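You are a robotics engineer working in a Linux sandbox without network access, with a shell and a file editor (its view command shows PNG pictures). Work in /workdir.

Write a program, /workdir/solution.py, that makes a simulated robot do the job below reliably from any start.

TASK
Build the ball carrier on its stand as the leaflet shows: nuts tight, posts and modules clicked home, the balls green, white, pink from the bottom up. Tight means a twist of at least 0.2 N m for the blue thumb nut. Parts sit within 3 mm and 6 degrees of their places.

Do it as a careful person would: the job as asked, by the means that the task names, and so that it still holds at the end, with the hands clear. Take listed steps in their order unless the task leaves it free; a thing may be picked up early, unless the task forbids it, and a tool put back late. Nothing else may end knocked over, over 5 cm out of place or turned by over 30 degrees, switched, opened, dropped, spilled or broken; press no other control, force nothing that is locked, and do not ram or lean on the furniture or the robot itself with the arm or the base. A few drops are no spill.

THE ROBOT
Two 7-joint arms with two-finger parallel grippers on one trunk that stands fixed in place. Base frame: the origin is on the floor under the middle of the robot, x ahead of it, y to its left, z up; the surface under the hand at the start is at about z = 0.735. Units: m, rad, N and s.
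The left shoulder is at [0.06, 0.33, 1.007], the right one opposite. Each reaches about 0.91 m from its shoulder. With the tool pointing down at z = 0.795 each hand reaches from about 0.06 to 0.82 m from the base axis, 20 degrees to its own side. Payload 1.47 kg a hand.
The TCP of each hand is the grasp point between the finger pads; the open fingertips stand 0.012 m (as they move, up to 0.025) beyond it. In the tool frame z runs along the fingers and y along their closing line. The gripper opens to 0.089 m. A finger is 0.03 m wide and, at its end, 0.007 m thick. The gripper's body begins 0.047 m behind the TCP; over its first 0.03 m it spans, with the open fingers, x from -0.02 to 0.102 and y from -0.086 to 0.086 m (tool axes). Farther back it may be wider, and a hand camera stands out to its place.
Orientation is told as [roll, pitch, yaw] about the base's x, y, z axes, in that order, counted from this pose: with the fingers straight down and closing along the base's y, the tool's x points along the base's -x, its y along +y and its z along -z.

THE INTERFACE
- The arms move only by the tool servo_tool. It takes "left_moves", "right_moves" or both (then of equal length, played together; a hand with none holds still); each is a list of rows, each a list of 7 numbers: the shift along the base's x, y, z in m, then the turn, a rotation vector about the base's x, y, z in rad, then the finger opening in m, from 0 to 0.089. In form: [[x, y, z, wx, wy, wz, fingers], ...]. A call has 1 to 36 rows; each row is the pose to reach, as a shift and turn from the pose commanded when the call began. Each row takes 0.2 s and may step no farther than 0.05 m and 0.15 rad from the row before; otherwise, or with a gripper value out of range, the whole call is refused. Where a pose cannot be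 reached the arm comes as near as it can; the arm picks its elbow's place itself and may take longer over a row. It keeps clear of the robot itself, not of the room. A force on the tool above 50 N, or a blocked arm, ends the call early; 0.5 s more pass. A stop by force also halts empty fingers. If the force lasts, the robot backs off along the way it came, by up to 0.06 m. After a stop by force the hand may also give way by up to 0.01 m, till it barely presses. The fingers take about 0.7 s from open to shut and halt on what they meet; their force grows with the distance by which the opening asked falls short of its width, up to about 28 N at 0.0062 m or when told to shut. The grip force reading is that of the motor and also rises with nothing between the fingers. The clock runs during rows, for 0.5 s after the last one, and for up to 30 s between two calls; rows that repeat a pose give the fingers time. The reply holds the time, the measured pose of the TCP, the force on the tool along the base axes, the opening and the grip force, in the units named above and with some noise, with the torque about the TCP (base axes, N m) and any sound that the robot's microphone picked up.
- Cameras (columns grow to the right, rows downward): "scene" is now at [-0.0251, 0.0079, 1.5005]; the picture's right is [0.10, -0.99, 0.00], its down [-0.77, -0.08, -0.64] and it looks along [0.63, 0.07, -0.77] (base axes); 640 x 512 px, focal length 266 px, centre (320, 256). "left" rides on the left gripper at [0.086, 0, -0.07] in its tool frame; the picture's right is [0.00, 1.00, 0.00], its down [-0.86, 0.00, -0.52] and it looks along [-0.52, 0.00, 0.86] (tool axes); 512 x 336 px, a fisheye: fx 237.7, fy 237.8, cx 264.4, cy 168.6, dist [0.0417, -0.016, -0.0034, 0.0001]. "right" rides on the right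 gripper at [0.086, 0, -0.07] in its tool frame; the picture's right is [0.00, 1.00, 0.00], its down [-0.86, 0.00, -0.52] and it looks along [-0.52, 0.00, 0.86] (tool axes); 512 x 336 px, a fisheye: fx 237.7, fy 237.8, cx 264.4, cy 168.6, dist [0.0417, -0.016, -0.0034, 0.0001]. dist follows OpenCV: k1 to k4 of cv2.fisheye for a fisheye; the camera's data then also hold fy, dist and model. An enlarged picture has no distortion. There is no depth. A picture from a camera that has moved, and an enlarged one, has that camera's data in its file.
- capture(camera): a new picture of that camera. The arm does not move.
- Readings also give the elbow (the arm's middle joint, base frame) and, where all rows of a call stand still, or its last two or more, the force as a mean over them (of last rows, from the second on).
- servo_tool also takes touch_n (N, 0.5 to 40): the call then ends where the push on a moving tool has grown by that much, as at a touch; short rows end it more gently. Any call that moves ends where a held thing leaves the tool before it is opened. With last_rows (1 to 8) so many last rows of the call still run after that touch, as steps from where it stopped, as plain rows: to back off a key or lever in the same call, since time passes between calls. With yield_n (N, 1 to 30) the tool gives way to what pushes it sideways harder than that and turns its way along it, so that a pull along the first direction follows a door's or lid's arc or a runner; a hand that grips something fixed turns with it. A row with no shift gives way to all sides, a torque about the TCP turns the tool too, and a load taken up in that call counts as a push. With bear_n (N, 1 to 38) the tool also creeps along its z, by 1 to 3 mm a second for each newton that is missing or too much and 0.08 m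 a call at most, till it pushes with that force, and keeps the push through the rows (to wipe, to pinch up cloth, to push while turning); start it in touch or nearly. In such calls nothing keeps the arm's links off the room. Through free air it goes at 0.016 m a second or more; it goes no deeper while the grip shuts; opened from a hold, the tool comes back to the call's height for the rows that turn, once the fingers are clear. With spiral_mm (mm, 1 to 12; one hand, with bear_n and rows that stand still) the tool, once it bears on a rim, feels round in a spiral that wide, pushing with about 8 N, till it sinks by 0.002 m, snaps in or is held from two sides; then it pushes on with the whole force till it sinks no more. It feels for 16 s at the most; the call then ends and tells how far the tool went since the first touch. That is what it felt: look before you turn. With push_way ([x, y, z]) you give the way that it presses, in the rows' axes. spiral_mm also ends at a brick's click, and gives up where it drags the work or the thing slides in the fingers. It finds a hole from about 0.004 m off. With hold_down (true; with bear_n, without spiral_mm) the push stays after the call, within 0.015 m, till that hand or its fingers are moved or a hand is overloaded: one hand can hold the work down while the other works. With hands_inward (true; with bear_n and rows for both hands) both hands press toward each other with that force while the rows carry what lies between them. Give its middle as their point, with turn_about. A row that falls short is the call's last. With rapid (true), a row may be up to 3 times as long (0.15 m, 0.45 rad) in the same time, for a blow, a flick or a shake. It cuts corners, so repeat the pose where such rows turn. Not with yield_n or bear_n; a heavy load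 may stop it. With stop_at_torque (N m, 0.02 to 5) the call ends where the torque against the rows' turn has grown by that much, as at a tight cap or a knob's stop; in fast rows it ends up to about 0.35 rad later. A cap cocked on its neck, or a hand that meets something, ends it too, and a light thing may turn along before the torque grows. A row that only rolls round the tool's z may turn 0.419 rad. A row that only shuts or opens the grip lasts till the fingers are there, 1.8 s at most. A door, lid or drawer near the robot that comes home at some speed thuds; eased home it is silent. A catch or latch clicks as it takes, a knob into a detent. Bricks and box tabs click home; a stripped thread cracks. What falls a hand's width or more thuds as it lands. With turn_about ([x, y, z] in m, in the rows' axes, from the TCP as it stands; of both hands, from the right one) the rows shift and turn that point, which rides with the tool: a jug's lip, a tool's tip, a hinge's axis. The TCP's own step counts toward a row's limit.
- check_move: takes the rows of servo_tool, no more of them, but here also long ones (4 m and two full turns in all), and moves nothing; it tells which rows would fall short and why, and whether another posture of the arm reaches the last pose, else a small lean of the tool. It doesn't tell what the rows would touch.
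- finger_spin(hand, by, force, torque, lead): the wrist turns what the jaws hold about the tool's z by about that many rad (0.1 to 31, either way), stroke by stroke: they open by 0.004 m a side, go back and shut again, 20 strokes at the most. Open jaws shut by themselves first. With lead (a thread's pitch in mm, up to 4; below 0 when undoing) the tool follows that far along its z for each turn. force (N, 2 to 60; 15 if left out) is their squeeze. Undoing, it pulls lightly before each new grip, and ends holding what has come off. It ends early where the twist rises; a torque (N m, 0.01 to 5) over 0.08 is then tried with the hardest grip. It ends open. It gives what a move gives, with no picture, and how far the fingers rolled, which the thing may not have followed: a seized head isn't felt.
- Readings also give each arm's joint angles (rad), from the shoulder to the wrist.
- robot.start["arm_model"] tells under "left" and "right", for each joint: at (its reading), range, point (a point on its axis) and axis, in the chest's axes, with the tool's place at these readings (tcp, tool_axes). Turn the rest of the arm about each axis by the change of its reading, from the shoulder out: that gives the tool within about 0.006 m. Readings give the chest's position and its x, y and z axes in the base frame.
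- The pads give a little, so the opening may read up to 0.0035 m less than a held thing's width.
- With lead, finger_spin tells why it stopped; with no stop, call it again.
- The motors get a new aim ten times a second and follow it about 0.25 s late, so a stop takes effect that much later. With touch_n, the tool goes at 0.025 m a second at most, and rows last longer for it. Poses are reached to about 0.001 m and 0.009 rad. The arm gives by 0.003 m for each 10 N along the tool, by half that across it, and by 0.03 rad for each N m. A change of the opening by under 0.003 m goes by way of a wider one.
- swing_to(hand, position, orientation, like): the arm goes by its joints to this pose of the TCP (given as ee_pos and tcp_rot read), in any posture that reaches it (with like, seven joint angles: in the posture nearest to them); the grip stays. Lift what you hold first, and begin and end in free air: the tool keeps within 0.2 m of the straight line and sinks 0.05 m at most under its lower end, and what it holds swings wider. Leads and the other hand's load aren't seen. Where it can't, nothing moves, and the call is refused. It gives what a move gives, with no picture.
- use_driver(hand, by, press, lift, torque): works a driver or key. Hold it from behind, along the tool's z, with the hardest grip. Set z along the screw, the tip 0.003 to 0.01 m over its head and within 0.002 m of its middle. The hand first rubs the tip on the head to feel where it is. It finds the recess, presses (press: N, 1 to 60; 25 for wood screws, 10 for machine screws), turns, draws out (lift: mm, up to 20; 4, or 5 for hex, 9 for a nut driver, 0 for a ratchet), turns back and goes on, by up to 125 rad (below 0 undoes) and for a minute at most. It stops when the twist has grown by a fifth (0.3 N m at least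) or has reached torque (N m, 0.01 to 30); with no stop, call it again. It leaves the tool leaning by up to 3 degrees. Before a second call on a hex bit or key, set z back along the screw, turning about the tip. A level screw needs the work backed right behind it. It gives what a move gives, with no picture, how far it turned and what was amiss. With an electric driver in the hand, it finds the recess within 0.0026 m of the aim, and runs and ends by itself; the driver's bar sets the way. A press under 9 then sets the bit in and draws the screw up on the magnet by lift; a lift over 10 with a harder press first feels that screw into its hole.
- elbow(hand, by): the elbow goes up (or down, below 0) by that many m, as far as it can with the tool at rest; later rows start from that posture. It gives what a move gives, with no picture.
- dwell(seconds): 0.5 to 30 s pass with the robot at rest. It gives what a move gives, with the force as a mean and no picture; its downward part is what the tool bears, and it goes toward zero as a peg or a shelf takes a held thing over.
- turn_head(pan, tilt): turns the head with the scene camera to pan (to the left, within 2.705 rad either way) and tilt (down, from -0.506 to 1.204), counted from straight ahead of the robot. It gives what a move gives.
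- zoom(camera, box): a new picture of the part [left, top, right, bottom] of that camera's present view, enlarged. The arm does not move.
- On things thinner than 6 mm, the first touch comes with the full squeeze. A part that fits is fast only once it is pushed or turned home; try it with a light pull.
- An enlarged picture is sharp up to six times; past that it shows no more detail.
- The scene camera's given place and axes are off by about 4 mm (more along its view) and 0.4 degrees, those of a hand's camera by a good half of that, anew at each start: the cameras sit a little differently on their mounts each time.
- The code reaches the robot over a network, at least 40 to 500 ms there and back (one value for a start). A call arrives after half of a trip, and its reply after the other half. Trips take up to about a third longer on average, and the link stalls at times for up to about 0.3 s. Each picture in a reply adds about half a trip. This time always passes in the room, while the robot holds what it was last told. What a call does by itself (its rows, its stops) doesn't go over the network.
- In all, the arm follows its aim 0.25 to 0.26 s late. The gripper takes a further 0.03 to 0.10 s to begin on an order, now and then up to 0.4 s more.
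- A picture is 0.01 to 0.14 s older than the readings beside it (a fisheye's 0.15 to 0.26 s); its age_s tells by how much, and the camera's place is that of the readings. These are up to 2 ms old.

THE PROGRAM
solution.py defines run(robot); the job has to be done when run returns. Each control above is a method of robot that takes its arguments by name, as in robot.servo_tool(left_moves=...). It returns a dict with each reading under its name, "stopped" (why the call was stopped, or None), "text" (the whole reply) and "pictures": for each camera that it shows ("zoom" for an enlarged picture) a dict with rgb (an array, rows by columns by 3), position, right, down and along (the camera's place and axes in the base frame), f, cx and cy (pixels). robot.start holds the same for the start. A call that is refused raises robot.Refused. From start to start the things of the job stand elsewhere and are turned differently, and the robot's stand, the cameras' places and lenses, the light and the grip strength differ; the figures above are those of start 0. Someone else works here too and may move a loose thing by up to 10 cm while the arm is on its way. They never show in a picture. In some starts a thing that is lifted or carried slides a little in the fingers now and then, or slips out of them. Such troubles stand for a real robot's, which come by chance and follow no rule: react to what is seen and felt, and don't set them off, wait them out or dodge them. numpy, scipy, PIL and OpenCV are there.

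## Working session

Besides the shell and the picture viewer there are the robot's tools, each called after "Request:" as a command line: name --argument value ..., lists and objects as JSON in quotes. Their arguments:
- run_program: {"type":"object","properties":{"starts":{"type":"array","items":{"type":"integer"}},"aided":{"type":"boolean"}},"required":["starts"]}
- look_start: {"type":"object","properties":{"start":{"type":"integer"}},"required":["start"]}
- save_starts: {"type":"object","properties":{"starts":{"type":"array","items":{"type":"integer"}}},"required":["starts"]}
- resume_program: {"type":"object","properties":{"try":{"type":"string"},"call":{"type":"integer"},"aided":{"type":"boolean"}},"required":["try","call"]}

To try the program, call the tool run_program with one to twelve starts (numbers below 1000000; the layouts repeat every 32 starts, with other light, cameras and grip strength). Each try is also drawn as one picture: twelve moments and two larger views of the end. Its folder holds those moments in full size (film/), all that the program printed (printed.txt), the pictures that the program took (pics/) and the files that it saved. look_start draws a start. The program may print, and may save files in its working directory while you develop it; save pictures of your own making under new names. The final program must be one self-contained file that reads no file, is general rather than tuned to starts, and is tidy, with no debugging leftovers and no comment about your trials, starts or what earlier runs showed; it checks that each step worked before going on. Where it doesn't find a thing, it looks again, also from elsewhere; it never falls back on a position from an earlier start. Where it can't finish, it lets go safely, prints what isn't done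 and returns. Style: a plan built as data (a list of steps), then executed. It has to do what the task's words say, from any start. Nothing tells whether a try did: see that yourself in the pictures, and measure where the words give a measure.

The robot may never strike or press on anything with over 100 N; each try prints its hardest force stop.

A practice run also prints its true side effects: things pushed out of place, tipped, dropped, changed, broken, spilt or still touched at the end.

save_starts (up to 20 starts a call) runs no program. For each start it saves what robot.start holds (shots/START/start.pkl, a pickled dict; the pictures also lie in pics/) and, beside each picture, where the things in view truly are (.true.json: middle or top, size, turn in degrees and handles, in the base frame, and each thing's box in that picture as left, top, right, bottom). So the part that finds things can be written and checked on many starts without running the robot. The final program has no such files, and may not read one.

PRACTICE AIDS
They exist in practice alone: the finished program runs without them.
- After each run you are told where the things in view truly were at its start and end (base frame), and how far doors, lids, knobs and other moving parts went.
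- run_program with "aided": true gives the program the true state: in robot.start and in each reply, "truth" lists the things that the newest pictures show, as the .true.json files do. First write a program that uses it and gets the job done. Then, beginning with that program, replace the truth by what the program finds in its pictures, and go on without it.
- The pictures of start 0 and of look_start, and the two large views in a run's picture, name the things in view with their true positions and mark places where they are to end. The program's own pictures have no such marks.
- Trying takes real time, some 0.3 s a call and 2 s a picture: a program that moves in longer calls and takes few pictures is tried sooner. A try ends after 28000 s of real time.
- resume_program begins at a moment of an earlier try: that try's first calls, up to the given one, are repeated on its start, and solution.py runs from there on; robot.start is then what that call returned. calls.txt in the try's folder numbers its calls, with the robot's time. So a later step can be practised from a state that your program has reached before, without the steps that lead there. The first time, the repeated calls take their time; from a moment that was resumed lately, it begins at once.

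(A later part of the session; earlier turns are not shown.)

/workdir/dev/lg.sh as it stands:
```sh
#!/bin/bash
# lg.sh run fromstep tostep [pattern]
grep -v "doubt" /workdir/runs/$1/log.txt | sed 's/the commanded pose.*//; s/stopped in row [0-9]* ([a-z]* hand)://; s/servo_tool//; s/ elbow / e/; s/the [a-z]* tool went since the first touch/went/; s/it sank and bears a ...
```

```bash
cd /workdir && cat src/80_handling.py src/85_choosing.py src/90_build.py; cat dev/devlog.py dev/devrun.py dev/r1.py dev/mk.py
```

```text
# ---------------------------------------------------------------- handling

SQUEEZE = 0.008                                          # how far short of a part's width the jaws aim
KEPT = (MM, 0.5 * MM, 0.1 * MM, 0.003, 0.003, 0.01)      # how far off a held part may be, tool axes
SLID = (3 * MM, 0.5 * MM, 3 * MM, 0.02, 0.1, 0.02)       # the same for one that has slid
SEATED = 3 * MM                                          # a part that stops no higher is down
THREAD_PITCH = 1.25                                      # mm
TIGHT = 0.35                                             # N m
# Where a part is offered, try after try: mm from its place along the tool's x and y.
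PROBES = ((0, 0), (0, 0), (1.5, 0), (-1.5, 0), (0, 0), (0, 1.2), (0, -1.2), (2.8, 0), (-2.8, 0))


@dataclass
class Hold:
    """A part in a hand."""
    arm: Arm
    thing: Thing
    pose: np.ndarray        # in the tool's frame
    width: float
    origin: np.ndarray      # where it was taken from

    @property
    def load(self):
        return self.thing.shape, self.pose

    @property
    def frame(self):
        return self.arm.tool @ self.pose

    @property
    def gripped(self):
        return abs(self.arm.width - self.width) < 3 * MM

    def tool_for(self, frame):
        return frame @ inverse(self.pose)

    def aim_for(self, point):
        """The aim that brings the part's foot to a point without turning the tool."""
        arm = self.arm
        return moved(arm.aim, point - arm.aim[:3, 3] - arm.tool[:3, :3] @ self.pose[:3, 3])

    def height(self, place):
        """How far the part stands above a place."""
        return (apply(self.frame, self.thing.shape.middle) - apply(place, self.thing.shape.middle))[2]

    def check(self):
        if not self.gripped:
            raise Trouble(f"the {self.thing.name} has left the hand")


def near(points, point, radius):
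    return points[length(points[:, :2] - point[:2]) < radius]


def tilt_of(frame):
    return np.arccos(np.clip(frame[2, 2], -1, 1))


class Handler:
    """Takes parts, carries them and lets them go."""

    def __init__(self, link, world, mover, lookout):
        self.link, self.world, self.mover, self.lookout = link, world, mover, lookout
        self.hold = None

    def take(self, move):
        """Look at a part from close by, grip it and lift it."""
        arm, thing = move.arm, move.thing
        arm.opening = move.opening
        self.mover.travel(arm, backed(thing.frame @ move.pick.tool, LOOK_BACK))
        if not self.lookout.inspect(arm, thing):
            thing.state = "lost"
            raise Trouble(f"the {thing.name} is not where it was")
        tool = thing.frame @ move.pick.tool
        cost, opening = pick_cost(arm, thing, move.pick, around(self.world.cloud(thing), thing.middle))
        if cost > move.cost + 4 or length(turn_between(arm.tool, tool)) > 0.3:
            raise Trouble(f"the {thing.name} lies otherwise than was planned for")
        arm.opening = opening
        start, before = backed(tool, LOOK_BACK), backed(tool, min(LOOK_BACK, move.pick.reach + 8 * MM))
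        if (arm.follow(glide(arm.aim, start, 0.02) + glide(start, before, 0.015), still=1)
                or arm.slide(tool, 0.005, still=1, touch_n=4)):
            raise Trouble(f"a finger met something on its way to the {thing.name}")
        arm.set_fingers(move.pick.width - SQUEEZE)
        log("closed", arm.width / MM, move.pick.width / MM, arm.reading("finger_force"), (arm.tool[:3, 3] - tool[:3, 3]) / MM, "elbow", (arm.reading("elbow") - arm.posture(arm.tool).elbow) / MM)
        if not -4.5 * MM < arm.width - move.pick.width < 2 * MM:
            raise Trouble(f"the jaws did not close on the {thing.name}")
        in_hand, symmetry = inverse(arm.tool) @ thing.frame, move.pick.tool @ inverse(move.place.tool)
        in_hand[1, 3] = inverse(move.pick.tool)[1, 3]
        self.hold = Hold(arm, thing, in_hand @ symmetry, arm.width, thing.frame @ symmetry)
        thing.state = "held"
        if arm.slide(moved(arm.aim, UP * LIFT), 0.008):
            raise Trouble(f"the {thing.name} did not come up")
        self.hold.check()
        return self.hold

    def carry(self, hold, tool):
        """Take a part somewhere, and see there how it sits in the hand."""
        arm, shape, others = hold.arm, hold.thing.shape, self.world.others()
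        self.mover.travel(arm, tool, hold.load)
        hold.check()
        if hold.thing.name.endswith("ball"):
            return
        skin = apply(hold.frame, shape.skin)
        views = [arm.look(near(skin, arm.tool[:3, 3], 0.075), 16)]
        if hold.thing.name == "post":
            views.append(arm.look(skin[shape.skin[:, 2] < 0.075], 8))
        kept, share = fit(views, shape, hold.frame, KEPT, others, (2, 1.2, 1.2), arm.tool[:3, :3])
        slid, slid_share = fit(views, shape, hold.frame, SLID, others, (6, 4, 3, 2, 1.2, 1.2), arm.tool[:3, :3])
        log("review", hold.frame, "kept", share, kept, "slid", slid_share, slid, arm.width / MM)
        if max(share, slid_share) > 0.25:
            hold.pose = inverse(arm.tool) @ (kept if share > 0.6 * slid_share else slid)

    def let_go(self, hold, frame, state):
        """Open the jaws and draw the hand back."""
        arm = hold.arm
        hold.thing.frame, hold.thing.state, self.hold = frame, state, None
        arm.set_fingers(max(arm.width, hold.width + MM + LET_GO))
        arm.slide(backed(arm.aim, LOOK_BACK), 0.012, still=1)

    def offer(self, hold, place, height, probe=(0, 0)):
        """Bring a part upright over a place, and down to that height. Gives the place as it is aimed at."""
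        arm = hold.arm
        aimed = moved(place, arm.tool[:3, :2] @ np.multiply(probe, MM) * [1, 1, 0])
        level = max(height, hold.height(place))
        arm.slide(hold.tool_for(moved(aimed, UP * level)), 0.015, still=1)
        arm.slide(hold.aim_for(aimed[:3, 3] + UP * height), 0.005, still=1, touch_n=3)
        log("above", hold.frame, aimed)
        return aimed

    def lower(self, hold, place, height, touch=3):
        """Go straight down till the part is at that height above a place, or touches. Gives its height."""
        arm = hold.arm
        arm.slide(moved(arm.aim, UP * (height - hold.height(place))), 2 * MM, touch_n=touch)
        log("lowered", hold.height(place) / MM, hold.frame, arm.reading("contact_force"), arm.reading("moment"))
        hold.check()
        return hold.height(place)

    def lift_off(self, hold, place, height):
        """Draw a part straight up to that height above a place."""
        hold.arm.slide(moved(hold.arm.aim, UP * max(0, height - hold.height(place))), 0.005)

    def put_down(self, hold, frame):
        """Set a part down on the bench or in its holder."""
        for probe in PROBES if hold.thing.name == "post" else PROBES[:1]:
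            self.lift_off(hold, frame, 0.02)
            self.carry(hold, hold.tool_for(moved(frame, UP * LIFT)))
            self.offer(hold, frame, 13 * MM, probe)
            if self.lower(hold, frame, -4 * MM) < 2 * SEATED:
                break
        self.let_go(hold, frame, "loose")

    def sight(self, hold, base, berth):
        """Carry a part to its berth's side, and measure the base from there with the same hand."""
        arm, point = hold.arm, berth.frame[:3, 3]
        tool = hold.tool_for(moved(berth.frame, UP * berth.hover))
        if hold.thing.shape.radius > 0.1:
            cloud = around(self.world.cloud(), point)
            tool = min((moved(tool, side * 0.075 * tool[:3, 1] + UP * rise) for side in BOTH for rise in (0, 0.03)),
                       key=lambda at: strain(arm, [at]) + crowding(clearance(arm, at, arm.width, cloud, hold.load) - 0.012))
        self.carry(hold, tool)
        view = arm.look(near(base.skin, point, 0.085), 12)
        others = self.world.others(base) + [(hold.thing.shape, hold.frame)]
        frame, share = fit([view], base.shape, base.frame, LYING, others, (4, 3, 2, 1.2, 1.2))
        log("sight", base.name, share, frame, base.frame)
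        if share < 0.4:
            raise Trouble(f"the {base.name} could not be measured")
        change = frame @ inverse(base.frame)
        for thing in self.world.things:
            if thing is base or thing.state == base.state == "built":
                thing.frame = change @ thing.frame

    def mount(self, hold, step):
        """Bring a held part to its place on the carrier and join it there."""
        arm, entry = hold.arm, step.entry * MM
        for probe in PROBES:
            self.sight(hold, self.world.one(step.base), step.berth(self.world))
            place = step.target(self.world)
            if step.joint == "thread" and tilt_of(POINTING_DOWN @ hold.pose[:3, :3]) > 0.06:
                raise Trouble(f"the {step.part} sits askew in the hand")
            self.offer(hold, place, entry + 4 * MM, probe)
            if getattr(self, step.joint)(hold, step, place):
                break
            log("foot", step.part == "post" and bool(arm.look(apply(hold.frame, hold.thing.shape.skin[hold.thing.shape.skin[:, 2] < 0.03]), 8)), hold.frame, place)
            sagged = hold.height(place) - entry
            if 1.5 * MM < sagged < 8 * MM:
                hold.pose = inverse(arm.tool) @ moved(hold.frame, -UP * sagged)
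            self.lift_off(hold, place, entry + 14 * MM)
        else:
            raise Trouble(f"the {step.part} did not go home")
        log("seated", step.part == "post" and bool(arm.look(apply(hold.frame, hold.thing.shape.skin[hold.thing.shape.skin[:, 2] < 0.03]), 8)), hold.frame, place)
        self.let_go(hold, place, "built")
        view = arm.look(near(hold.thing.skin, place[:3, 3], 0.085), 22)
        frame, share = fit([view], hold.thing.shape, place, (3 * MM,) * 3 + (0.05,) * 3, self.world.others(hold.thing), (5, 3, 2, 1.2, 1.2))
        log("verify", share, frame, place)

    def rest(self, hold, step, place):
        """Lower a part till it lies on the one below; a long one may feel its way onto its pegs."""
        if self.lower(hold, place, -3 * MM) > SEATED and hold.thing.shape.radius > 0.1:
            hold.arm.follow([hold.arm.aim] * 6, bear_n=10, push_way=[0, 0, -1], spiral_mm=3)
            log("pressed", hold.height(place) / MM, hold.frame, hold.arm.reading("contact_force"))
            hold.check()
        return hold.height(place) < 1.5 * SEATED

    def fall(self, hold, step, place):
        """Lower a part as far as the hand can go with it."""
        height = self.lower(hold, place, step.release * MM)
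        return height < step.release * MM + SEATED or step.part == "wheelset" and height < (step.entry - 1) * MM

    def click(self, hold, step, place):
        """Push a part down, each time harder, till it is heard to snap."""
        heard = len(self.link.sounds)
        for force in (3, 7, 12):
            if self.lower(hold, place, -(2 + 0.6 * force) * MM, force) > (step.entry - 2) * MM:
                return False
            if self.link.sounds[heard:][-1:] == ["snap"] and hold.height(place) < 1.5 * SEATED:
                return True
        return False

    def thread(self, hold, step, place):
        """Set a nut on its stud and spin it down till it is tight."""
        arm = hold.arm
        if self.lower(hold, place, 0) > (step.entry - 1.5) * MM:
            return False
        for _ in range(8):
            reply = self.link.call("finger_spin", hand=arm.side, by=13, force=15, torque=TIGHT, lead=THREAD_PITCH)
            arm.aim, arm.opening = arm.tool, arm.width
            log("spun", hold.height(place) / MM, hold.frame, arm.reading("contact_force"), arm.width / MM)
            if "twist" in reply["text"] or arm.width < hold.width:
                break
            centre = [*place[:2, 3], arm.aim[2, 3] + max(0, -hold.height(place))]
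            arm.slide(pose(centre, rotation=tool_axes(yaw_and_lean(arm.aim)[0])), still=1)
        if "twist" not in reply["text"] or hold.height(place) > 1.5 * SEATED:
            raise Trouble("the nut did not come tight")
        return True

    def recover(self):
        """After a trouble: put back what is held, and get the hands clear."""
        hold = self.hold
        if hold and hold.gripped:
            self.lift_off(hold, hold.frame, LIFT)
            self.put_down(hold, hold.origin)
        elif hold:
            hold.thing.frame, hold.thing.state, self.hold = hold.frame, "lost", None
        for arm in self.mover.arms:
            if not arm.parked:
                arm.set_fingers(max(arm.opening, arm.width + LET_GO))
                arm.slide(raised(arm, backed(arm.aim, 0.04), 0), 0.012)
# ---------------------------------------------------------------- choosing

AWKWARD = 4.5       # a move that costs more is worth some preparation
ROOM = 0.045        # the clear bench that a part is best set down with, on every side


class Planner:
    """Decides which hand moves which part where."""

    def __init__(self, world, arms):
        self.world, self.arms = world, arms
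        self.passed = {}

    def carrier(self, index):
        """The carrier as it will be when the plan has come to that step."""
        return np.vstack([self.world.one("stand").skin]
                         + [apply(step.target(self.world), SHAPES[step.part].skin) for step in PLAN[:index]])

    def cloud_at(self, index, *left_out):
        """All that will stand on the bench when the plan has come to that step."""
        return np.vstack([self.carrier(index)] + [
            thing.skin for thing in self.world.standing(*left_out)
            if thing.state == "fixed" or thing.state == "loose" and turn_of(thing.name) >= index])

    def fetch(self, step, without=None, bound=np.inf):
        """The cheapest way to bring a part straight to the carrier."""
        best, berth = None, step.berth(self.world)
        for thing in self.world.named(step.part, "loose"):
            if thing is not without:
                cloud = self.world.cloud(thing, without)
                best = best_move(self.arms, thing, berth, cloud, best.cost if best else bound) or best
        return best

    def endangered(self):
        """Loose parts that lie in the carrier's way, or will be hard to take once it has grown."""
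        for thing in self.world.things:
            if thing.state != "loose" or thing.name in ("chassis", "post"):
                continue
            if length(self.passed.get(thing, UP) - thing.middle) < 5 * MM:
                continue
            index = turn_of(thing.name)
            gap = thing.shape.gap(thing.frame, self.carrier(index)[len(SHAPES["stand"].skin):], 0.13)
            if gap < 8 * MM:
                yield thing
            elif gap < 0.13 and not best_move(self.arms, thing, None, self.cloud_at(index, thing), AWKWARD):
                now = best_move(self.arms, thing, None, self.world.cloud(thing))
                if now and not best_move(self.arms, thing, None, self.cloud_at(index, thing), now.cost + 2.5):
                    yield thing
            self.passed[thing] = thing.middle

    def hindrances(self, step, cost):
        """Loose parts without which a step would be much easier than that cost."""
        points = [step.target(self.world)[:3, 3]] + [thing.middle for thing in self.world.named(step.part, "loose")]

        def distance(thing):
            return length(thing.skin[:, None, :2] - np.array(points)[:, :2]).min()

        loose = [thing for thing in self.world.things if thing.state == "loose" and thing.name != "post"]
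        for thing in sorted(loose, key=distance):
            if distance(thing) < 0.11 and self.fetch(step, thing, min(cost - 2.5, 2 * AWKWARD)):
                yield thing

    def clear_spots(self, thing, view, cloud):
        """Poses for a part on bare bench, the roomiest first."""
        stand = self.world.one("stand").frame
        grid = level_grid(stand[:3, 3] + [-0.1, 0.03, 0], (0.17, 0.44), 0.02).reshape(-1, 3)
        tree, carrier = cKDTree(cloud[:, :2]), cKDTree(self.carrier(len(PLAN))[:, :2])
        folds = FOLDS.get(thing.name, 0)
        rim = contour(*(thing.shape.high - thing.shape.middle)[:2], 0.01, 0.012)[0] + thing.shape.middle * [1, 1, 0]
        spots = []
        for yaw in np.arange(0, 2 * np.pi / folds, np.pi / 2) if folds else [0.0]:
            points = grid[:, None] + np.vstack([rim, rim / 2]) @ turn(UP * yaw).T
            bare = view.sample(np.full(len(grid), "bench"), points, 1).mean(1)
            vacated = thing.shape.distances(apply(inverse(thing.frame), points)).min(-1) < 0.02
            bare += vacated.mean(1)
            room = np.minimum(tree.query(points[..., :2])[0], 0.6 * carrier.query(points[..., :2])[0]).min(1)
            reach = np.max([length(grid[:, :2] - arm.shoulder[:2]) for arm in self.arms], 0)
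            merit = np.minimum(room, ROOM) - 0.1 * np.maximum(reach - 0.58, 0) - 0.02 * length(grid - thing.middle)
            spots += [(merit[k], pose(grid[k], yaw)) for k in np.flatnonzero((bare > 0.85) & (room > 0.012))]
        chosen = []
        for _, frame in sorted(spots, key=lambda spot: -spot[0]):
            if all(length(frame[:3, 3] - other[:3, 3]) > 0.05 or yaw_of(frame) != yaw_of(other) for other in chosen):
                chosen.append(frame)
                yield frame

    def aside(self, thing, view, bound=np.inf):
        """The cheapest move to a clear spot from which a hand can later fetch the part, and that spot."""
        index, now = turn_of(thing.name), self.world.cloud(thing)
        later, berth = self.cloud_at(index, thing), PLAN[index].berth(self.world)
        takers = [move for arm in self.arms if (move := best_move([arm], thing, None, now, min(bound, 25)))]
        if not takers:
            return None, None
        arms, least = [move.arm for move in takers], min(move.cost for move in takers)
        best = None, None
        for count, frame in enumerate(islice(self.clear_spots(thing, view, now), 40)):
            onward = best_move(self.arms, replace(thing, frame=frame), berth, later, min(bound - least, 3 * AWKWARD))
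            move = onward and best_move(arms, thing, Berth(frame), now, min(bound - onward.cost, least + AWKWARD))
            if move:
                best, bound = (move, frame), move.cost + onward.cost
            if best[0] and bound < least + 0.5 + 0.3 * count:
                break
        return best

    def next_move(self, step, view):
        """The next move toward a step, with the spot on the bench where it ends, if it ends on one."""
        for thing in self.endangered():
            move, spot = self.aside(thing, view)
            if move:
                return move, spot
        direct = self.fetch(step)
        cost = direct.cost if direct else np.inf
        if cost > AWKWARD and not (direct and step.part == "post"):
            for thing in self.hindrances(step, cost):
                move, spot = self.aside(thing, view, 3 * AWKWARD if direct else np.inf)
                if move:
                    return move, spot
            for thing in self.world.named(step.part, "loose") if step.part != "post" else ():
                move, spot = self.aside(thing, view, cost - 2)
                if move:
                    return move, spot
        if direct is None:
            raise Trouble(f"no hand can bring the {step.part}")
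        return direct, None
# ---------------------------------------------------------------- building

MOVES = 16      # the most that one step may take, with all clearing and trying again
TROUBLES = 6    # the most that may go wrong in one step


class Builder:
    """Works through the plan."""

    def __init__(self, robot):
        self.link, self.world = Link(robot), World()
        self.mover = Mover(self.link, self.world)
        self.lookout = Lookout(self.link, self.world, self.mover)
        self.planner = Planner(self.world, self.mover.arms)
        self.handler = Handler(self.link, self.world, self.mover, self.lookout)

    def persist(self, attempt, *arguments):
        """Repeat an attempt till it tells that it is through; after a trouble, get clear first."""
        troubles, pending = 0, False
        for _ in range(MOVES):
            try:
                if pending:
                    self.handler.recover()
                    pending = False
                if attempt(*arguments):
                    return
            except (Trouble, self.link.robot.Refused) as trouble:
                log("TROUBLE", trouble)
                troubles, pending = troubles + 1, True
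                if troubles >= TROUBLES:
                    raise Trouble(str(trouble))
        raise Trouble("it took too many moves")

    def advance(self, step):
        """Make the next move toward a step. Tells whether that was its last."""
        self.lookout.refresh()
        move, spot = self.planner.next_move(step, self.lookout.view)
        log("MOVE", move.thing.name, move.arm.side, move.pick.lean, move.cost, move.thing.frame, "to", spot)
        hold = self.handler.take(move)
        if spot is None:
            self.handler.mount(hold, step)
        else:
            self.handler.put_down(hold, spot)
        return spot is None
import pickle, time, base64, zlib
def _fmt(v):
    if isinstance(v,np.ndarray) and v.shape==(4,4):
        rv=np.degrees(turn_between(pose(yaw=yaw_of(v)),v))
        return '[%.1f %.1f %.1f y%.1f%s]'%(*(v[:3,3]-[0,0,TABLE_Z])*1e3,np.degrees(yaw_of(v)),' t%.1f,%.1f'%tuple(rv[:2]) if length(rv)>0.05 else '')
    if isinstance(v,np.ndarray): return '('+' '.join('%.2f'%x for x in v.ravel())+')'
    if isinstance(v,float): return '%.2f'%v
    return str(v)
_L={'n':0,'t':0,'f':None,'t0':time.time()}
def log(*a):
    if _L['f'] is None: _L['f']=open('log.txt','w')
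    _L['f'].write('%d t%.0f '%(_L['n'],_L['t'])+' '.join(map(_fmt,a))+'\n'); _L['f'].flush()
_call=Link.call
def _logged(self,control,**k):
    _L['n']+=1
    r=_call(self,control,**k)
    _L['t']=r.get('clock',_L['t'])
    keep=[l for l in r['text'].split('\n') if l.strip() and not l.startswith(('left_','right_','chest','head','clock','left joints','right joints'))]
    if keep and control not in ('zoom','capture'): log('   >',control,' / '.join(keep).replace('the force on the tool changed by as much as was asked','TOUCH').split('; the commanded pose')[0][:300], *[l for l in keep if 'ound' in l or 'hear' in l])
    if control not in ('zoom','capture'):
        if 'g' not in _L: _L['g']=open('arms.txt','w')
        _L['g'].write('%d %s %s\n'%(_L['n'],control,' '.join('%s %s %s q %s e %s w %s'%(h[0],r[h+'_ee_pos'],r[h+'_tcp_rot'],r[h+'_joint angles'],r[h+'_elbow'],r[h+'_gripper_width']) for h in ('left','right') if h+'_moves' in k or k.get('hand')==h))); _L['g'].flush()
    if 'truth' in r: _L['truth']=r['truth']
    return r
Link.call=_logged
STATE=None
def _save(b,i):
    import copy
    st=dict(i=i,n=_L['n'],things=b.world.things and [(t.name,t.frame,t.state) for t in b.world.things],mount=b.lookout.mount,
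            lens={k:(v if k!='rgb' else v.shape) for k,v in b.lookout.lens.items()},
            arms=[dict(mount=a.mount,bench=a.bench,parked=a.parked,opening=a.opening,aim=a.aim,lens={k:(v if k!='rgb' else v.shape) for k,v in a.lens.items()}) for a in b.mover.arms])
    pickle.dump(st,open('state%02d.pkl'%i,'wb')); log('STATE',i,'call',_L['n'])
def _lens(d): return dict(d,rgb=np.full(d['rgb'],100,np.uint8))
def _restore(robot,st):
    robot.start.setdefault('pictures',{})
    for side,a in zip(('left','right'),st['arms']): robot.start['pictures'][side]=_lens(a['lens'])
    if 'left_ee_pos' not in robot.start: robot.start.update(robot.dwell(seconds=0.5)|{'pictures':robot.start['pictures']}); _L['n']+=1
    b=Builder(robot); _L['n']+=st['n']
    b.world.things+=[Thing(*t) for t in st['things']]; b.lookout.mount=st['mount']; b.lookout.lens=_lens(st['lens'])
    for arm,a in zip(b.mover.arms,st['arms']): arm.mount,arm.bench,arm.parked,arm.opening,arm.aim=a['mount'],a['bench'],a['parked'],a['opening'],a['aim']
    return b
def _start(robot):
    if STATE:
        st=pickle.loads(zlib.decompress(base64.b64decode(STATE))); return _restore(robot,st),st['i']
    b=Builder(robot); b.lookout.survey(); return b,0
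def run(robot):
    b=Builder(robot); i=-1
    try:
        b.persist(b.lookout.survey)
        for i in range(LAST):
            log('=== STEP',i,PLAN[i].part,'real',round(time.time()-_L['t0']))
            pickle.dump([(t.name,t.frame,t.state) for t in b.world.things],open('world%02d.pkl'%i,'wb'))
            try: b.persist(b.advance,PLAN[i])
            except Trouble as e:
                if i not in (1,2,4,5,6,7,9): raise
                print('skipped',i,e); b.handler.recover()
                b.world.things[:]=[t for t in b.world.things if t.state!='lost']
        for a in b.mover.arms: b.mover.park(a)
        b.lookout.overview()
        print('all done')
    except Trouble as e: print('stopped at',i,e)
    except Exception:
        import traceback; print('CRASH at',i,traceback.format_exc()[-900:])
    print('calls',_L['n'],'real',round(time.time()-_L['t0']),'sounds',''.join(s[0] for s in b.link.sounds))
# usage: mk.py runfile LAST [run step]  -> solution.py (with embedded state)
import sys,glob,zlib,base64,pickle,py_compile
rf,last=sys.argv[1],int(sys.argv[2])
s='\n\n'.join(open(f).read() for f in sorted(glob.glob('/workdir/src/*.py'))+['/workdir/dev/devlog.py','/workdir/dev/devrun.py',rf])+f'\nLAST={last}\n'
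if len(sys.argv)>3:
    d=open(f'/workdir/runs/{sys.argv[3]}/state{int(sys.argv[4]):02d}.pkl','rb').read()
    s+='STATE=%r\n'%base64.b64encode(zlib.compress(d)); print('resume call',pickle.loads(d)['n'])
open('/workdir/solution.py','w').write(s); py_compile.compile('/workdir/solution.py',doraise=True)
```

```bash
cd /workdir && for s in 0 1 2 3 5 7 9 11 13 17; do echo "== $s"; grep -E "TROUBLE|STEP" runs/017_start$s/log.txt | awk '{ $1=""; $2=""; print}' | sed 's/=== STEP/S/; s/real [0-9]*//; s/TROUBLE/!/' | tr '\n' ';' | cut -c1-1500; echo; done
```

```text
== 0
  S 0 chassis ;  ! the chassis is not where it was;  ! the chassis is not where it was;  S 1 wheelset ;  S 2 wheelset ;  S 3 deck ;  S 4 nut ;  S 5 nut ;  S 6 headlamp ;  S 7 motor ;  S 8 battery ;  S 9 receiver ;  S 10 post ;  S 11 post ;  S 12 post ;  S 13 post ;  S 14 teal frame ;  S 15 purple frame ;  S 16 green ball ;  S 17 white ball ;  S 18 pink ball ;  ! the pink ball is not where it was;  ! the pink ball is not where it was;  ! the pink ball is not where it was;  ! the pink ball is not where it was;  ! the pink ball is not where it was;  ! the pink ball is not where it was;

== 1
  S 0 chassis ;  S 1 wheelset ;  S 2 wheelset ;  S 3 deck ;  S 4 nut ;  S 5 nut ;  S 6 headlamp ;  ! the deck could not be measured;  ! the deck could not be measured;  ! the deck could not be measured;  ! the deck could not be measured;  ! the headlamp did not go home;  ! the headlamp did not go home;  S 7 motor ;  ! no hand can bring the motor;  ! no hand can bring the motor;  ! no hand can bring the motor;  ! no hand can bring the motor;  ! no hand can bring the motor;  ! no hand can bring the motor;  S 8 battery ;  ! the deck could not be measured;  ! the deck could not be measured;  ! the deck could not be measured;  !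 the deck could not be measured;  ! the deck could not be measured;  ! the deck could not be measured;

== 2
  S 0 chassis ;  ! stopped in row 24 (right hand): the held thing left the tool; the commanded pose is now the measured one;  S 1 wheelset ;  S 2 wheelset ;  S 3 deck ;  S 4 nut ;  ! the nut did not come tight;  ! the nut is nowhere to be seen;  ! the nut is nowhere to be seen;  ! the nut is nowhere to be seen;  ! the nut is nowhere to be seen;  ! the nut is nowhere to be seen;  S 5 nut ;  ! the jaws did not close on the nut;  ! the jaws did not close on the nut;  ! the jaws did not close on the nut;  ! the jaws did not close on the nut;  ! the jaws did not close on the nut;  ! the jaws did not close on the nut;  S 6 headlamp ;  ! the headlamp lies otherwise than was planned for;  ! the headlamp did not go home;  ! the headlamp is not where it was;  ! the headlamp did not go home;  ! the deck could not be measured;  ! the deck could not be measured;  S 7 motor ;  ! the deck could not be measured;  ! the deck could not be measured;  ! the deck could not be measured;  ! the deck could not be measured;  ! the deck could not be measured;  ! the deck could not be measured;  S 8 battery ;  ! the deck could not be measured;  ! stopped in row 10 (left hand): the held thing left the tool; the commanded pose is now the measured one;  ! the deck could not be measured;  ! the jaws did not close on the battery;  ! stopped in row 12 (left hand): the held thing left the tool; the commanded pose is now the measured one;  ! the deck could not be measured;

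== 3
  S 0 chassis ;  ! out of reach;  ! out of reach;  ! out of reach;  ! out of reach;  ! out of reach;  ! out of reach;

== 5
  S 0 chassis ;  S 1 wheelset ;  S 2 wheelset ;  S 3 deck ;  S 4 nut ;  S 5 nut ;  ! the nut lies otherwise than was planned for;  ! no hand can bring the nut;  ! no hand can bring the nut;  ! no hand can bring the nut;  ! no hand can bring the nut;  ! no hand can bring the nut;  S 6 headlamp ;  S 7 motor ;  S 8 battery ;  S 9 receiver ;  S 10 post ;  S 11 post ;  S 12 post ;  S 13 post ;  S 14 teal frame ;  S 15 purple frame ;  ! stopped in row 15 (right hand): the held thing left the tool; the commanded pose is now the measured one;  S 16 green ball ;  S 17 white ball ;  S 18 pink ball ;  ! the deck could not be measured;  ! the deck could not be measured;  ! the deck could not be measured;  ! the deck could not be measured;  ! the deck could not be measured;  ! the deck could not be measured;

== 7
  S 0 chassis ;  ! out of reach;  ! out of reach;  ! out of reach;  ! out of reach;  ! out of reach;  ! out of reach;

== 9
  S 0 chassis ;  ! a finger met something on its way to the teal frame;  S 1 wheelset ;  S 2 wheelset ;  S 3 deck ;  S 4 nut ;  S 5 nut ;  S 6 headlamp ;  S 7 motor ;  ! no hand can bring the motor;  ! no hand can bring the motor;  ! no hand can bring the motor;  ! no hand can bring the motor;  ! no hand can bring the motor;  ! no hand can bring the motor;  S 8 battery ;  S 9 receiver ;  S 10 post ;  S 11 post ;  S 12 post ;  S 13 post ;  S 14 teal frame ;  S 15 purple frame ;  S 16 green ball ;  S 17 white ball ;  S 18 pink ball ;  ! no clear way for the hand;  ! no clear way for the hand;  ! no clear way for the hand;  ! no clear way for the hand;  ! no clear way for the hand;  ! no clear way for the hand;

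== 11
  S 0 chassis ;  ! the battery has left the hand;  S 1 wheelset ;  ! the wheelset is not where it was;  S 2 wheelset ;  S 3 deck ;  S 4 nut ;  ! the nut did not come tight;  ! the nut is nowhere to be seen;  ! the nut is nowhere to be seen;  ! the nut is nowhere to be seen;  ! the nut is nowhere to be seen;  ! the nut is nowhere to be seen;  S 5 nut ;  S 6 headlamp ;  S 7 motor ;  S 8 battery ;  ! stopped in row 8 (left hand): the held thing left the tool; the commanded pose is now the measured one;  S 9 receiver ;  S 10 post ;  S 11 post ;  S 12 post ;  S 13 post ;  S 14 teal frame ;  S 15 purple frame ;  S 16 green ball ;  S 17 white ball ;  S 18 pink ball ;  S 19 cross ;

== 13
  S 0 chassis ;  S 1 wheelset ;  S 2 wheelset ;  S 3 deck ;  S 4 nut ;  ! the nut did not go home;  S 5 nut ;  S 6 headlamp ;  S 7 motor ;  S 8 battery ;  S 9 receiver ;  S 10 post ;  S 11 post ;  S 12 post ;  S 13 post ;  ! the deck could not be measured;  ! the post is not where it was;  ! the post is not where it was;  ! no hand can bring the post;  ! no hand can bring the post;  ! no hand can bring the post;

== 17
  S 0 chassis ;  S 1 wheelset ;  S 2 wheelset ;  S 3 deck ;  S 4 nut ;  ! the nut did not go home;  ! the nut did not go home;  S 5 nut ;  ! the deck could not be measured;  ! the deck could not be measured;  ! the deck could not be measured;  ! the deck could not be measured;  ! the deck could not be measured;  ! the deck could not be measured;  S 6 headlamp ;  ! the headlamp lies otherwise than was planned for;  ! the deck could not be measured;  ! the deck could not be measured;  ! the deck could not be measured;  ! the deck could not be measured;  ! the deck could not be measured;  S 7 motor ;  ! the deck could not be measured;  ! the deck could not be measured;  ! the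 deck could not be measured;  ! the deck could not be measured;  ! the deck could not be measured;  ! the deck could not be measured;  S 8 battery ;  ! the deck could not be measured;  ! the deck could not be measured;  ! the deck could not be measured;  ! the deck could not be measured;  ! the deck could not be measured;  ! the deck could not be measured;
```

```bash
cd /workdir && grep -h "sight" runs/017_start17/log.txt | cut -c1-150; ls runs/017_start17 | head -40; cat dev/pic.py
```

```text
87 t225 sight stand 0.79 [572.0 109.5 0.0 y-90.4] [571.9 109.8 0.0 y-90.0]
108 t276 sight chassis 0.84 [572.2 109.6 22.0 y-90.0] [572.0 109.5 22.0 y-90.4]
128 t322 sight chassis 0.90 [572.7 110.3 22.0 y-90.4] [572.2 109.6 22.0 y-90.0]
148 t366 sight chassis 0.60 [572.3 109.9 22.0 y-90.1] [572.7 110.3 22.0 y-90.4]
170 t438 sight deck 0.85 [572.3 109.9 46.0 y-88.9] [572.3 109.9 46.0 y-90.1]
177 t448 sight deck 0.81 [572.2 109.8 46.0 y-89.0] [572.3 109.9 46.0 y-88.9]
184 t459 sight deck 0.80 [572.0 110.0 46.0 y-89.4] [572.2 109.8 46.0 y-89.0]
191 t470 sight deck 0.78 [572.0 110.0 46.0 y-89.7] [572.0 110.0 46.0 y-89.4]
198 t481 sight deck 0.83 [572.1 109.9 46.0 y-89.9] [572.0 110.0 46.0 y-89.7]
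205 t492 sight deck 0.81 [572.0 109.9 46.0 y-90.1] [572.1 109.9 46.0 y-89.9]
212 t503 sight deck 0.82 [572.2 109.9 46.0 y-90.1] [572.0 109.9 46.0 y-90.1]
219 t514 sight deck 0.74 [572.0 109.8 46.0 y-90.2] [572.2 109.9 46.0 y-90.1]
226 t524 sight deck 0.77 [572.1 110.1 46.0 y-90.1] [572.0 109.8 46.0 y-90.2]
257 t598 sight deck 0.78 [571.8 109.8 46.0 y-90.1] [572.1 110.1 46.0 y-90.1]
264 t609 sight deck 0.82 [571.9 110.0 46.0 y-90.1] [571.8 109.8 46.0 y-90.1]
271 t620 sight deck 0.77 [571.9 109.9 46.0 y-90.1] [571.9 110.0 46.0 y-90.1]
278 t630 sight deck 0.71 [571.7 109.8 46.0 y-90.3] [571.9 109.9 46.0 y-90.1]
285 t642 sight deck 0.79 [571.9 109.6 46.0 y-90.2] [571.7 109.8 46.0 y-90.3]
292 t653 sight deck 0.69 [571.8 109.8 46.0 y-90.4] [571.9 109.6 46.0 y-90.2]
299 t663 sight deck 0.81 [572.0 109.7 46.0 y-90.2] [571.8 109.8 46.0 y-90.4]
306 t674 sight deck 0.74 [571.8 109.7 46.0 y-90.4] [572.0 109.7 46.0 y-90.2]
313 t685 sight deck 0.83 [571.8 110.0 46.0 y-90.2] [571.8 109.7 46.0 y-90.4]
344 t759 sight deck 0.67 [571.9 109.9 46.0 y-90.5] [571.8 110.0 46.0 y-90.2]
351 t770 sight deck 0.78 [572.1 110.0 46.0 y-90.5] [571.9 109.9 46.0 y-90.5]
358 t781 sight deck 0.75 [572.1 110.1 46.0 y-90.5] [572.1 110.0 46.0 y-90.5]
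365 t792 sight deck 0.79 [572.2 110.0 46.0 y-90.5] [572.1 110.1 46.0 y-90.5]
372 t802 sight deck 0.84 [572.4 109.8 46.0 y-90.5] [572.2 110.0 46.0 y-90.5]
379 t813 sight deck 0.73 [572.0 110.1 46.0 y-90.7] [572.4 109.8 46.0 y-90.5]
386 t824 sight deck 0.88 [572.1 110.5 46.0 y-90.4] [572.0 110.1 46.0 y-90.7]
411 t1018 sight deck 0.74 [573.8 107.7 46.0 y-90.1] [572.1 110.5 46.0 y-90.4]
418 t1029 sight deck 0.44 [574.3 105.2 46.0 y-90.5] [573.8 107.7 46.0 y-90.1]
425 t1040 sight deck 0.33 [575.5 107.3 46.0 y-90.5] [574.3 105.2 46.0 y-90.5]
450 t1097 sight deck 0.31 [575.8 107.1 46.0 y-90.4] [574.3 105.2 46.0 y-90.5]
475 t1154 sight deck 0.29 [575.6 107.1 46.0 y-90.3] [574.3 105.2 46.0 y-90.5]
500 t1210 sight deck 0.32 [575.6 107.4 46.0 y-90.4] [574.3 105.2 46.0 y-90.5]
525 t1267 sight deck 0.30 [575.6 107.1 46.0 y-90.5] [574.3 105.2 46.0 y-90.5]
550 t1325 sight deck 0.28 [575.9 107.1 46.0 y-90.2] [574.3 105.2 46.0 y-90.5]
585 t1414 sight deck 0.31 [570.7 109.9 46.0 y-91.6] [574.3 105.2 46.0 y-90.5]
612 t1478 sight deck 0.37 [570.8 109.7 46.0 y-91.6] [574.3 105.2 46.0 y-90.5]
639 t1547 sight deck 0.22 [573.2 109.7 46.0 y-90.2] [574.3 105.2 46.0 y-90.5]
666 t1614 sight deck 0.25 [573.3 108.2 46.0 y-90.2] [574.3 105.2 46.0 y-90.5]
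693 t1678 sight deck 0.27 [573.0 108.4 46.0 y-90.3] [574.3 105.2 46.0 y-90.5]
719 t1742 sight deck 0.21 [574.2 106.3 46.0 y-95.5] [574.3 105.2 46.0 y-90.5]
744 t1802 sight deck 0.21 [574.0 106.0 46.0 y-95.4] [574.3 105.2 46.0 y-90.5]
769 t1860 sight deck 0.21 [574.2 107.3 46.0 y-93.4] [574.3 105.2 46.0 y-90.5]
794 t1917 sight deck 0.21 [574.5 106.1 46.0 y-95.5] [574.3 105.2 46.0 y-90.5]
819 t1977 sight deck 0.21 [574.2 107.3 46.0 y-93.5] [574.3 105.2 46.0 y-90.5]
844 t2038 sight deck 0.20 [574.4 106.1 46.0 y-95.5] [574.3 105.2 46.0 y-90.5]
870 t2099 sight deck 0.24 [573.7 107.9 46.0 y-90.8] [574.3 105.2 46.0 y-90.5]
897 t2161 sight deck 0.24 [573.7 107.8 46.0 y-90.9] [574.3 105.2 46.0 y-90.5]
924 t2224 sight deck 0.26 [573.7 108.1 46.0 y-90.9] [574.3 105.2 46.0 y-90.5]
951 t2288 sight deck 0.28 [573.6 107.9 46.0 y-90.7] [574.3 105.2 46.0 y-90.5]
978 t2352 sight deck 0.26 [573.6 107.9 46.0 y-90.8] [574.3 105.2 46.0 y-90.5]
1005 t2416 sight deck 0.17 [573.9 105.2 46.0 y-91.2] [574.3 105.2 46.0 y-90.5]
arms.txt
calls.txt
film
film.png
log.txt
pics
printed.txt
solution.py
world00.pkl
world01.pkl
world02.pkl
world03.pkl
world04.pkl
world05.pkl
world06.pkl
world07.pkl
world08.pkl
# pic.py run cols scale call...  -> /tmp/m.png
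import sys,glob,cv2,numpy as np
def picmap(run):
    R=f'/workdir/runs/{run}/'; calls=[int(l.split()[0]) for l in open(R+'calls.txt') if l.split()[-1]=='zoom']
    fs=sorted(glob.glob(R+'pics/*zoom.png'),key=lambda f:int(f.split('/')[-1].split('_')[0]))
    if len(calls)!=len(fs): print('mismatch',len(calls),len(fs))
    return dict(zip(calls,fs))
if __name__=='__main__':
    cols,sc=int(sys.argv[2]),float(sys.argv[3]); ims=[]; run=sys.argv[1]
    for c in sys.argv[4:]:
        if ':' in c: run,c=c.split(':')
        i=cv2.imread(picmap(run)[int(c)]); i=(255*(i/255.)**0.8).astype(np.uint8)
        i=cv2.resize(i,None,fx=sc,fy=sc,interpolation=cv2.INTER_AREA if sc<1 else cv2.INTER_CUBIC); cv2.putText(i,c,(3,14),0,0.5,(0,255,255),1); ims.append(i)
    H=max(i.shape[0] for i in ims); W=max(i.shape[1] for i in ims); M=np.zeros((-(-len(ims)//cols)*H,cols*W,3),np.uint8)
    for k,i in enumerate(ims): M[k//cols*H:k//cols*H+i.shape[0],k%cols*W:k%cols*W+i.shape[1]]=i
    cv2.imwrite('/tmp/m.png',M)
```

```bash
cd /workdir && dev/lg.sh 017_start17 4 5 | grep -v sight | tail -75 | cut -c1-170; python dev/pic.py 017_start17 3 0.7 170 386 411 418 425 585
```

```text
284 t642 review [572.1 179.0 82.6 y-90.0 t0.2,0.1] kept 0.58 [572.0 178.9 82.6 y-90.0 t0.2,0.1] slid 0.59 [571.8 179.5 83.2 y-90.0 t0.3,1.1] 25.20
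287 t647 above [572.1 179.6 72.3 y-90.0 t0.2,0.1] [572.1 179.6 56.0 y-90.2]
288 t649    >   TOUCH
288 t649 lowered 11.78 [572.2 179.5 67.8 y-90.0 t0.2,0.1] (0.20 -0.40 1.40) (0.01 -0.01 0.02)
288 t649 foot False [572.2 179.5 67.8 y-90.0 t0.2,0.1] [572.1 179.6 56.0 y-90.2]
291 t653 review [572.7 179.6 80.8 y-90.0 t0.0,0.1] kept 0.57 [572.8 179.7 80.8 y-90.0 t0.1,0.2] slid 0.57 [572.5 180.2 81.4 y-90.0 t0.1,1.2] 25.20
294 t657 above [573.8 179.8 71.1 y-90.0 t0.2,0.2] [573.5 179.8 56.0 y-90.4]
295 t659    >   TOUCH
295 t659 lowered 11.98 [573.8 179.9 68.0 y-90.0 t0.2,0.2] (-0.10 -0.60 0.00) (0.00 -0.02 0.02)
295 t659 foot False [573.8 179.9 68.0 y-90.0 t0.2,0.2] [572.3 179.8 56.0 y-90.4]
298 t663 review [572.7 179.9 81.4 y-90.4 t0.1,-0.0] kept 0.56 [572.6 179.4 81.4 y-90.4 t0.0,0.0] slid 0.56 [572.4 180.4 82.4 y-90.4 t0.1,0.9] 25.20
301 t668 above [571.6 180.3 71.4 y-90.4 t0.0,0.0] [571.1 179.7 56.0 y-90.2]
302 t670    >   TOUCH
302 t670 lowered 11.69 [571.8 179.9 67.7 y-90.4 t0.0,0.0] (-0.60 0.50 0.40) (-0.01 0.01 -0.01)
302 t670 foot False [571.8 179.9 67.7 y-90.4 t0.0,0.0] [572.3 179.7 56.0 y-90.2]
305 t674 review [572.8 179.6 81.4 y-90.4 t0.0,0.0] kept 0.54 [572.8 180.2 81.4 y-90.4 t0.0,0.1] slid 0.54 [572.5 180.6 81.9 y-90.4 t-0.1,1.1] 25.20
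308 t679 above [572.2 182.9 71.7 y-90.4 t0.0,0.1] [572.3 182.5 56.0 y-90.4]
309 t681    >   TOUCH
309 t681 lowered 11.89 [572.9 183.1 67.9 y-90.4 t0.0,0.1] (0.50 -0.30 -0.30) (-0.03 -0.02 -0.02)
309 t681 foot False [572.9 183.1 67.9 y-90.4 t0.0,0.1] [572.3 179.7 56.0 y-90.4]
312 t685 review [572.9 179.9 81.6 y-90.4 t0.0,0.1] kept 0.54 [573.1 179.6 81.6 y-90.4 t0.1,0.1] slid 0.53 [572.8 180.2 82.3 y-90.4 t-0.0,1.2] 25.20
315 t690 above [572.2 177.3 72.0 y-90.4 t0.1,0.1] [572.1 177.2 56.0 y-90.2]
316 t692    >   TOUCH
316 t692 lowered 11.30 [572.8 177.6 67.3 y-90.4 t0.1,0.1] (0.30 0.40 0.40) (0.02 0.02 0.02)
316 t692 foot False [572.8 177.6 67.3 y-90.4 t0.1,0.1] [572.1 180.0 56.0 y-90.2]
317 t693 TROUBLE the nut did not go home
322 t708 review [332.7 -139.8 29.7 y0.4 t0.1,0.1] kept 0.58 [330.9 -138.8 29.7 y0.4 t0.1,0.1] slid 0.60 [330.0 -138.9 30.7 y0.4 t-1.0,0.3] 25.20
324 t712 above [333.4 -139.8 13.4 y0.4 t0.1,0.1] [333.3 -140.5 0.0 y0.2]
325 t715    >   TOUCH
325 t715 lowered -0.00 [333.8 -141.5 -0.0 y0.4 t0.1,0.1] (0.10 0.60 -0.40) (-0.01 -0.01 -0.02)
333 t728 MOVE nut left 0 0.00 [333.3 -140.5 0.0 y0.2] to None
336 t738 inspect nut 0.80 [333.1 -140.6 0.0 y-0.0] [333.3 -140.5 0.0 y0.2]
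339 t746 closed 25.10 26.00 (16.50) (-0.03 0.43 0.14) e(5.37 4.29 0.03)
343 t759 review [572.1 179.8 81.4 y-90.3 t-0.0,-0.2] kept 0.57 [570.8 178.1 81.4 y-90.3 t0.0,-0.2] slid 0.54 [570.8 179.0 82.4 y-90.3 t0.2,-0.4] 25.10
346 t764 above [572.3 179.7 71.8 y-90.4 t0.0,-0.1] [572.5 179.9 56.0 y-90.5]
347 t766    >   TOUCH
347 t766 lowered 11.33 [572.5 179.3 67.3 y-90.4 t0.0,-0.1] (-0.30 0.10 1.00) (-0.04 0.00 -0.01)
347 t766 foot False [572.5 179.3 67.3 y-90.4 t0.0,-0.1] [572.5 179.9 56.0 y-90.5]
350 t770 review [572.7 179.9 81.9 y-90.4 t0.0,-0.1] kept 0.56 [572.4 179.8 81.9 y-90.4 t0.0,-0.1] slid 0.58 [572.3 180.1 82.3 y-90.4 t-0.1,0.3] 25.10
353 t775 above [572.7 179.4 71.8 y-90.3 t0.0,-0.1] [572.7 180.0 56.0 y-90.5]
354 t777    >   TOUCH
354 t777 lowered 12.03 [572.9 179.7 68.0 y-90.4 t0.0,-0.2] (-0.10 0.20 1.30) (-0.03 -0.01 0.03)
354 t777 foot False [572.9 179.7 68.0 y-90.4 t0.0,-0.2] [572.7 180.0 56.0 y-90.5]
357 t781 review [572.6 180.4 81.4 y-90.4 t0.0,-0.2] kept 0.56 [572.5 180.2 81.4 y-90.4 t0.0,-0.2] slid 0.59 [572.4 180.7 82.0 y-90.4 t-0.2,0.2] 25.10
360 t786 above [573.1 182.1 70.9 y-90.3 t0.0,-0.1] [572.8 181.6 56.0 y-90.5]
361 t787    >   TOUCH
361 t787 lowered 11.94 [573.5 182.1 67.9 y-90.3 t0.0,-0.1] (-0.40 -0.30 1.00) (0.02 0.01 0.00)
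361 t787 foot False [573.5 182.1 67.9 y-90.3 t0.0,-0.1] [572.8 180.1 56.0 y-90.5]
364 t792 review [572.6 180.3 81.1 y-90.3 t0.0,-0.2] kept 0.59 [572.4 180.6 81.1 y-90.3 t0.0,-0.2] slid 0.62 [572.4 181.0 81.6 y-90.3 t-0.1,0.1] 25.10
367 t796 above [572.3 178.7 71.4 y-90.4 t0.0,-0.1] [572.8 178.5 56.0 y-90.5]
368 t798    >   TOUCH
368 t798 lowered 11.65 [572.7 178.3 67.6 y-90.4 t0.0,-0.1] (0.10 -0.30 0.00) (-0.02 0.00 0.01)
368 t798 foot False [572.7 178.3 67.6 y-90.4 t0.0,-0.1] [572.8 180.0 56.0 y-90.5]
371 t802 review [573.1 179.7 80.5 y-90.3 t0.0,-0.2] kept 0.54 [573.5 179.1 80.6 y-90.3 t0.0,-0.2] slid 0.55 [573.3 179.5 81.2 y-90.3 t-0.1,0.6] 25.10
374 t807 above [572.7 179.8 70.7 y-90.4] [572.9 179.6 56.0 y-90.5]
375 t809    >   TOUCH
375 t809 lowered 11.96 [573.0 179.6 68.0 y-90.4] (0.60 0.40 0.00) (-0.01 0.02 0.02)
375 t809 foot False [573.0 179.6 68.0 y-90.4] [572.9 179.6 56.0 y-90.5]
378 t813 review [573.2 179.7 81.8 y-90.3 t0.0,-0.2] kept 0.59 [573.1 180.3 81.8 y-90.3 t0.0,-0.1] slid 0.59 [573.0 180.3 81.9 y-90.3 t-0.2,0.3] 25.10
381 t818 above [573.8 179.3 71.4 y-90.8 t-0.0,-0.1] [574.0 179.6 56.0 y-90.7]
382 t820    >   TOUCH
382 t820 lowered 12.26 [574.1 179.5 68.3 y-90.8 t-0.0,-0.1] (0.30 -0.30 0.10) (-0.01 -0.03 0.02)
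382 t820 foot False [574.1 179.5 68.3 y-90.8 t-0.0,-0.1] [572.8 179.6 56.0 y-90.7]
385 t824 review [573.0 179.3 81.2 y-90.8 t-0.0,-0.1] kept 0.57 [572.8 179.4 81.2 y-90.8 t-0.0,-0.1] slid 0.58 [572.7 179.7 81.6 y-90.8 t-0.1,0.3] 25.10
388 t829 above [571.3 179.5 71.6 y-90.3] [571.4 179.1 56.0 y-90.4]
389 t831    >   TOUCH
389 t831 lowered 7.47 [571.6 178.9 63.5 y-90.3] (1.20 0.40 0.60) (-0.01 0.07 0.01)
390 t873    > finger_spin fingers rolled: 13.003 / strokes: 5
390 t873 spun 5.75 [573.5 180.4 61.7 y64.7 t-0.3,0.4] (0.30 0.60 0.00) 38.10
392 t924    > finger_spin fingers rolled: 13.003 / strokes: 6
392 t924 spun 3.24 [575.2 179.4 59.2 y39.1 t-0.1,0.8] (0.10 0.10 0.70) 38.10
394 t982    > finger_spin fingers rolled: 11.868 / strokes: 6 / stopped: the twist at the wrist rose to the torque asked for
394 t982 spun 0.14 [574.9 182.2 56.1 y121.7 t-0.9,-0.2] (0.20 0.10 0.20) 38.10
394 t982 seated False [574.9 182.2 56.1 y121.7 t-0.9,-0.2] [572.6 179.1 56.0 y-90.4]
397 t986 verify 0.81 [572.1 180.3 56.3 y-90.4 t0.2,0.3] [572.6 179.1 56.0 y-90.4]
```

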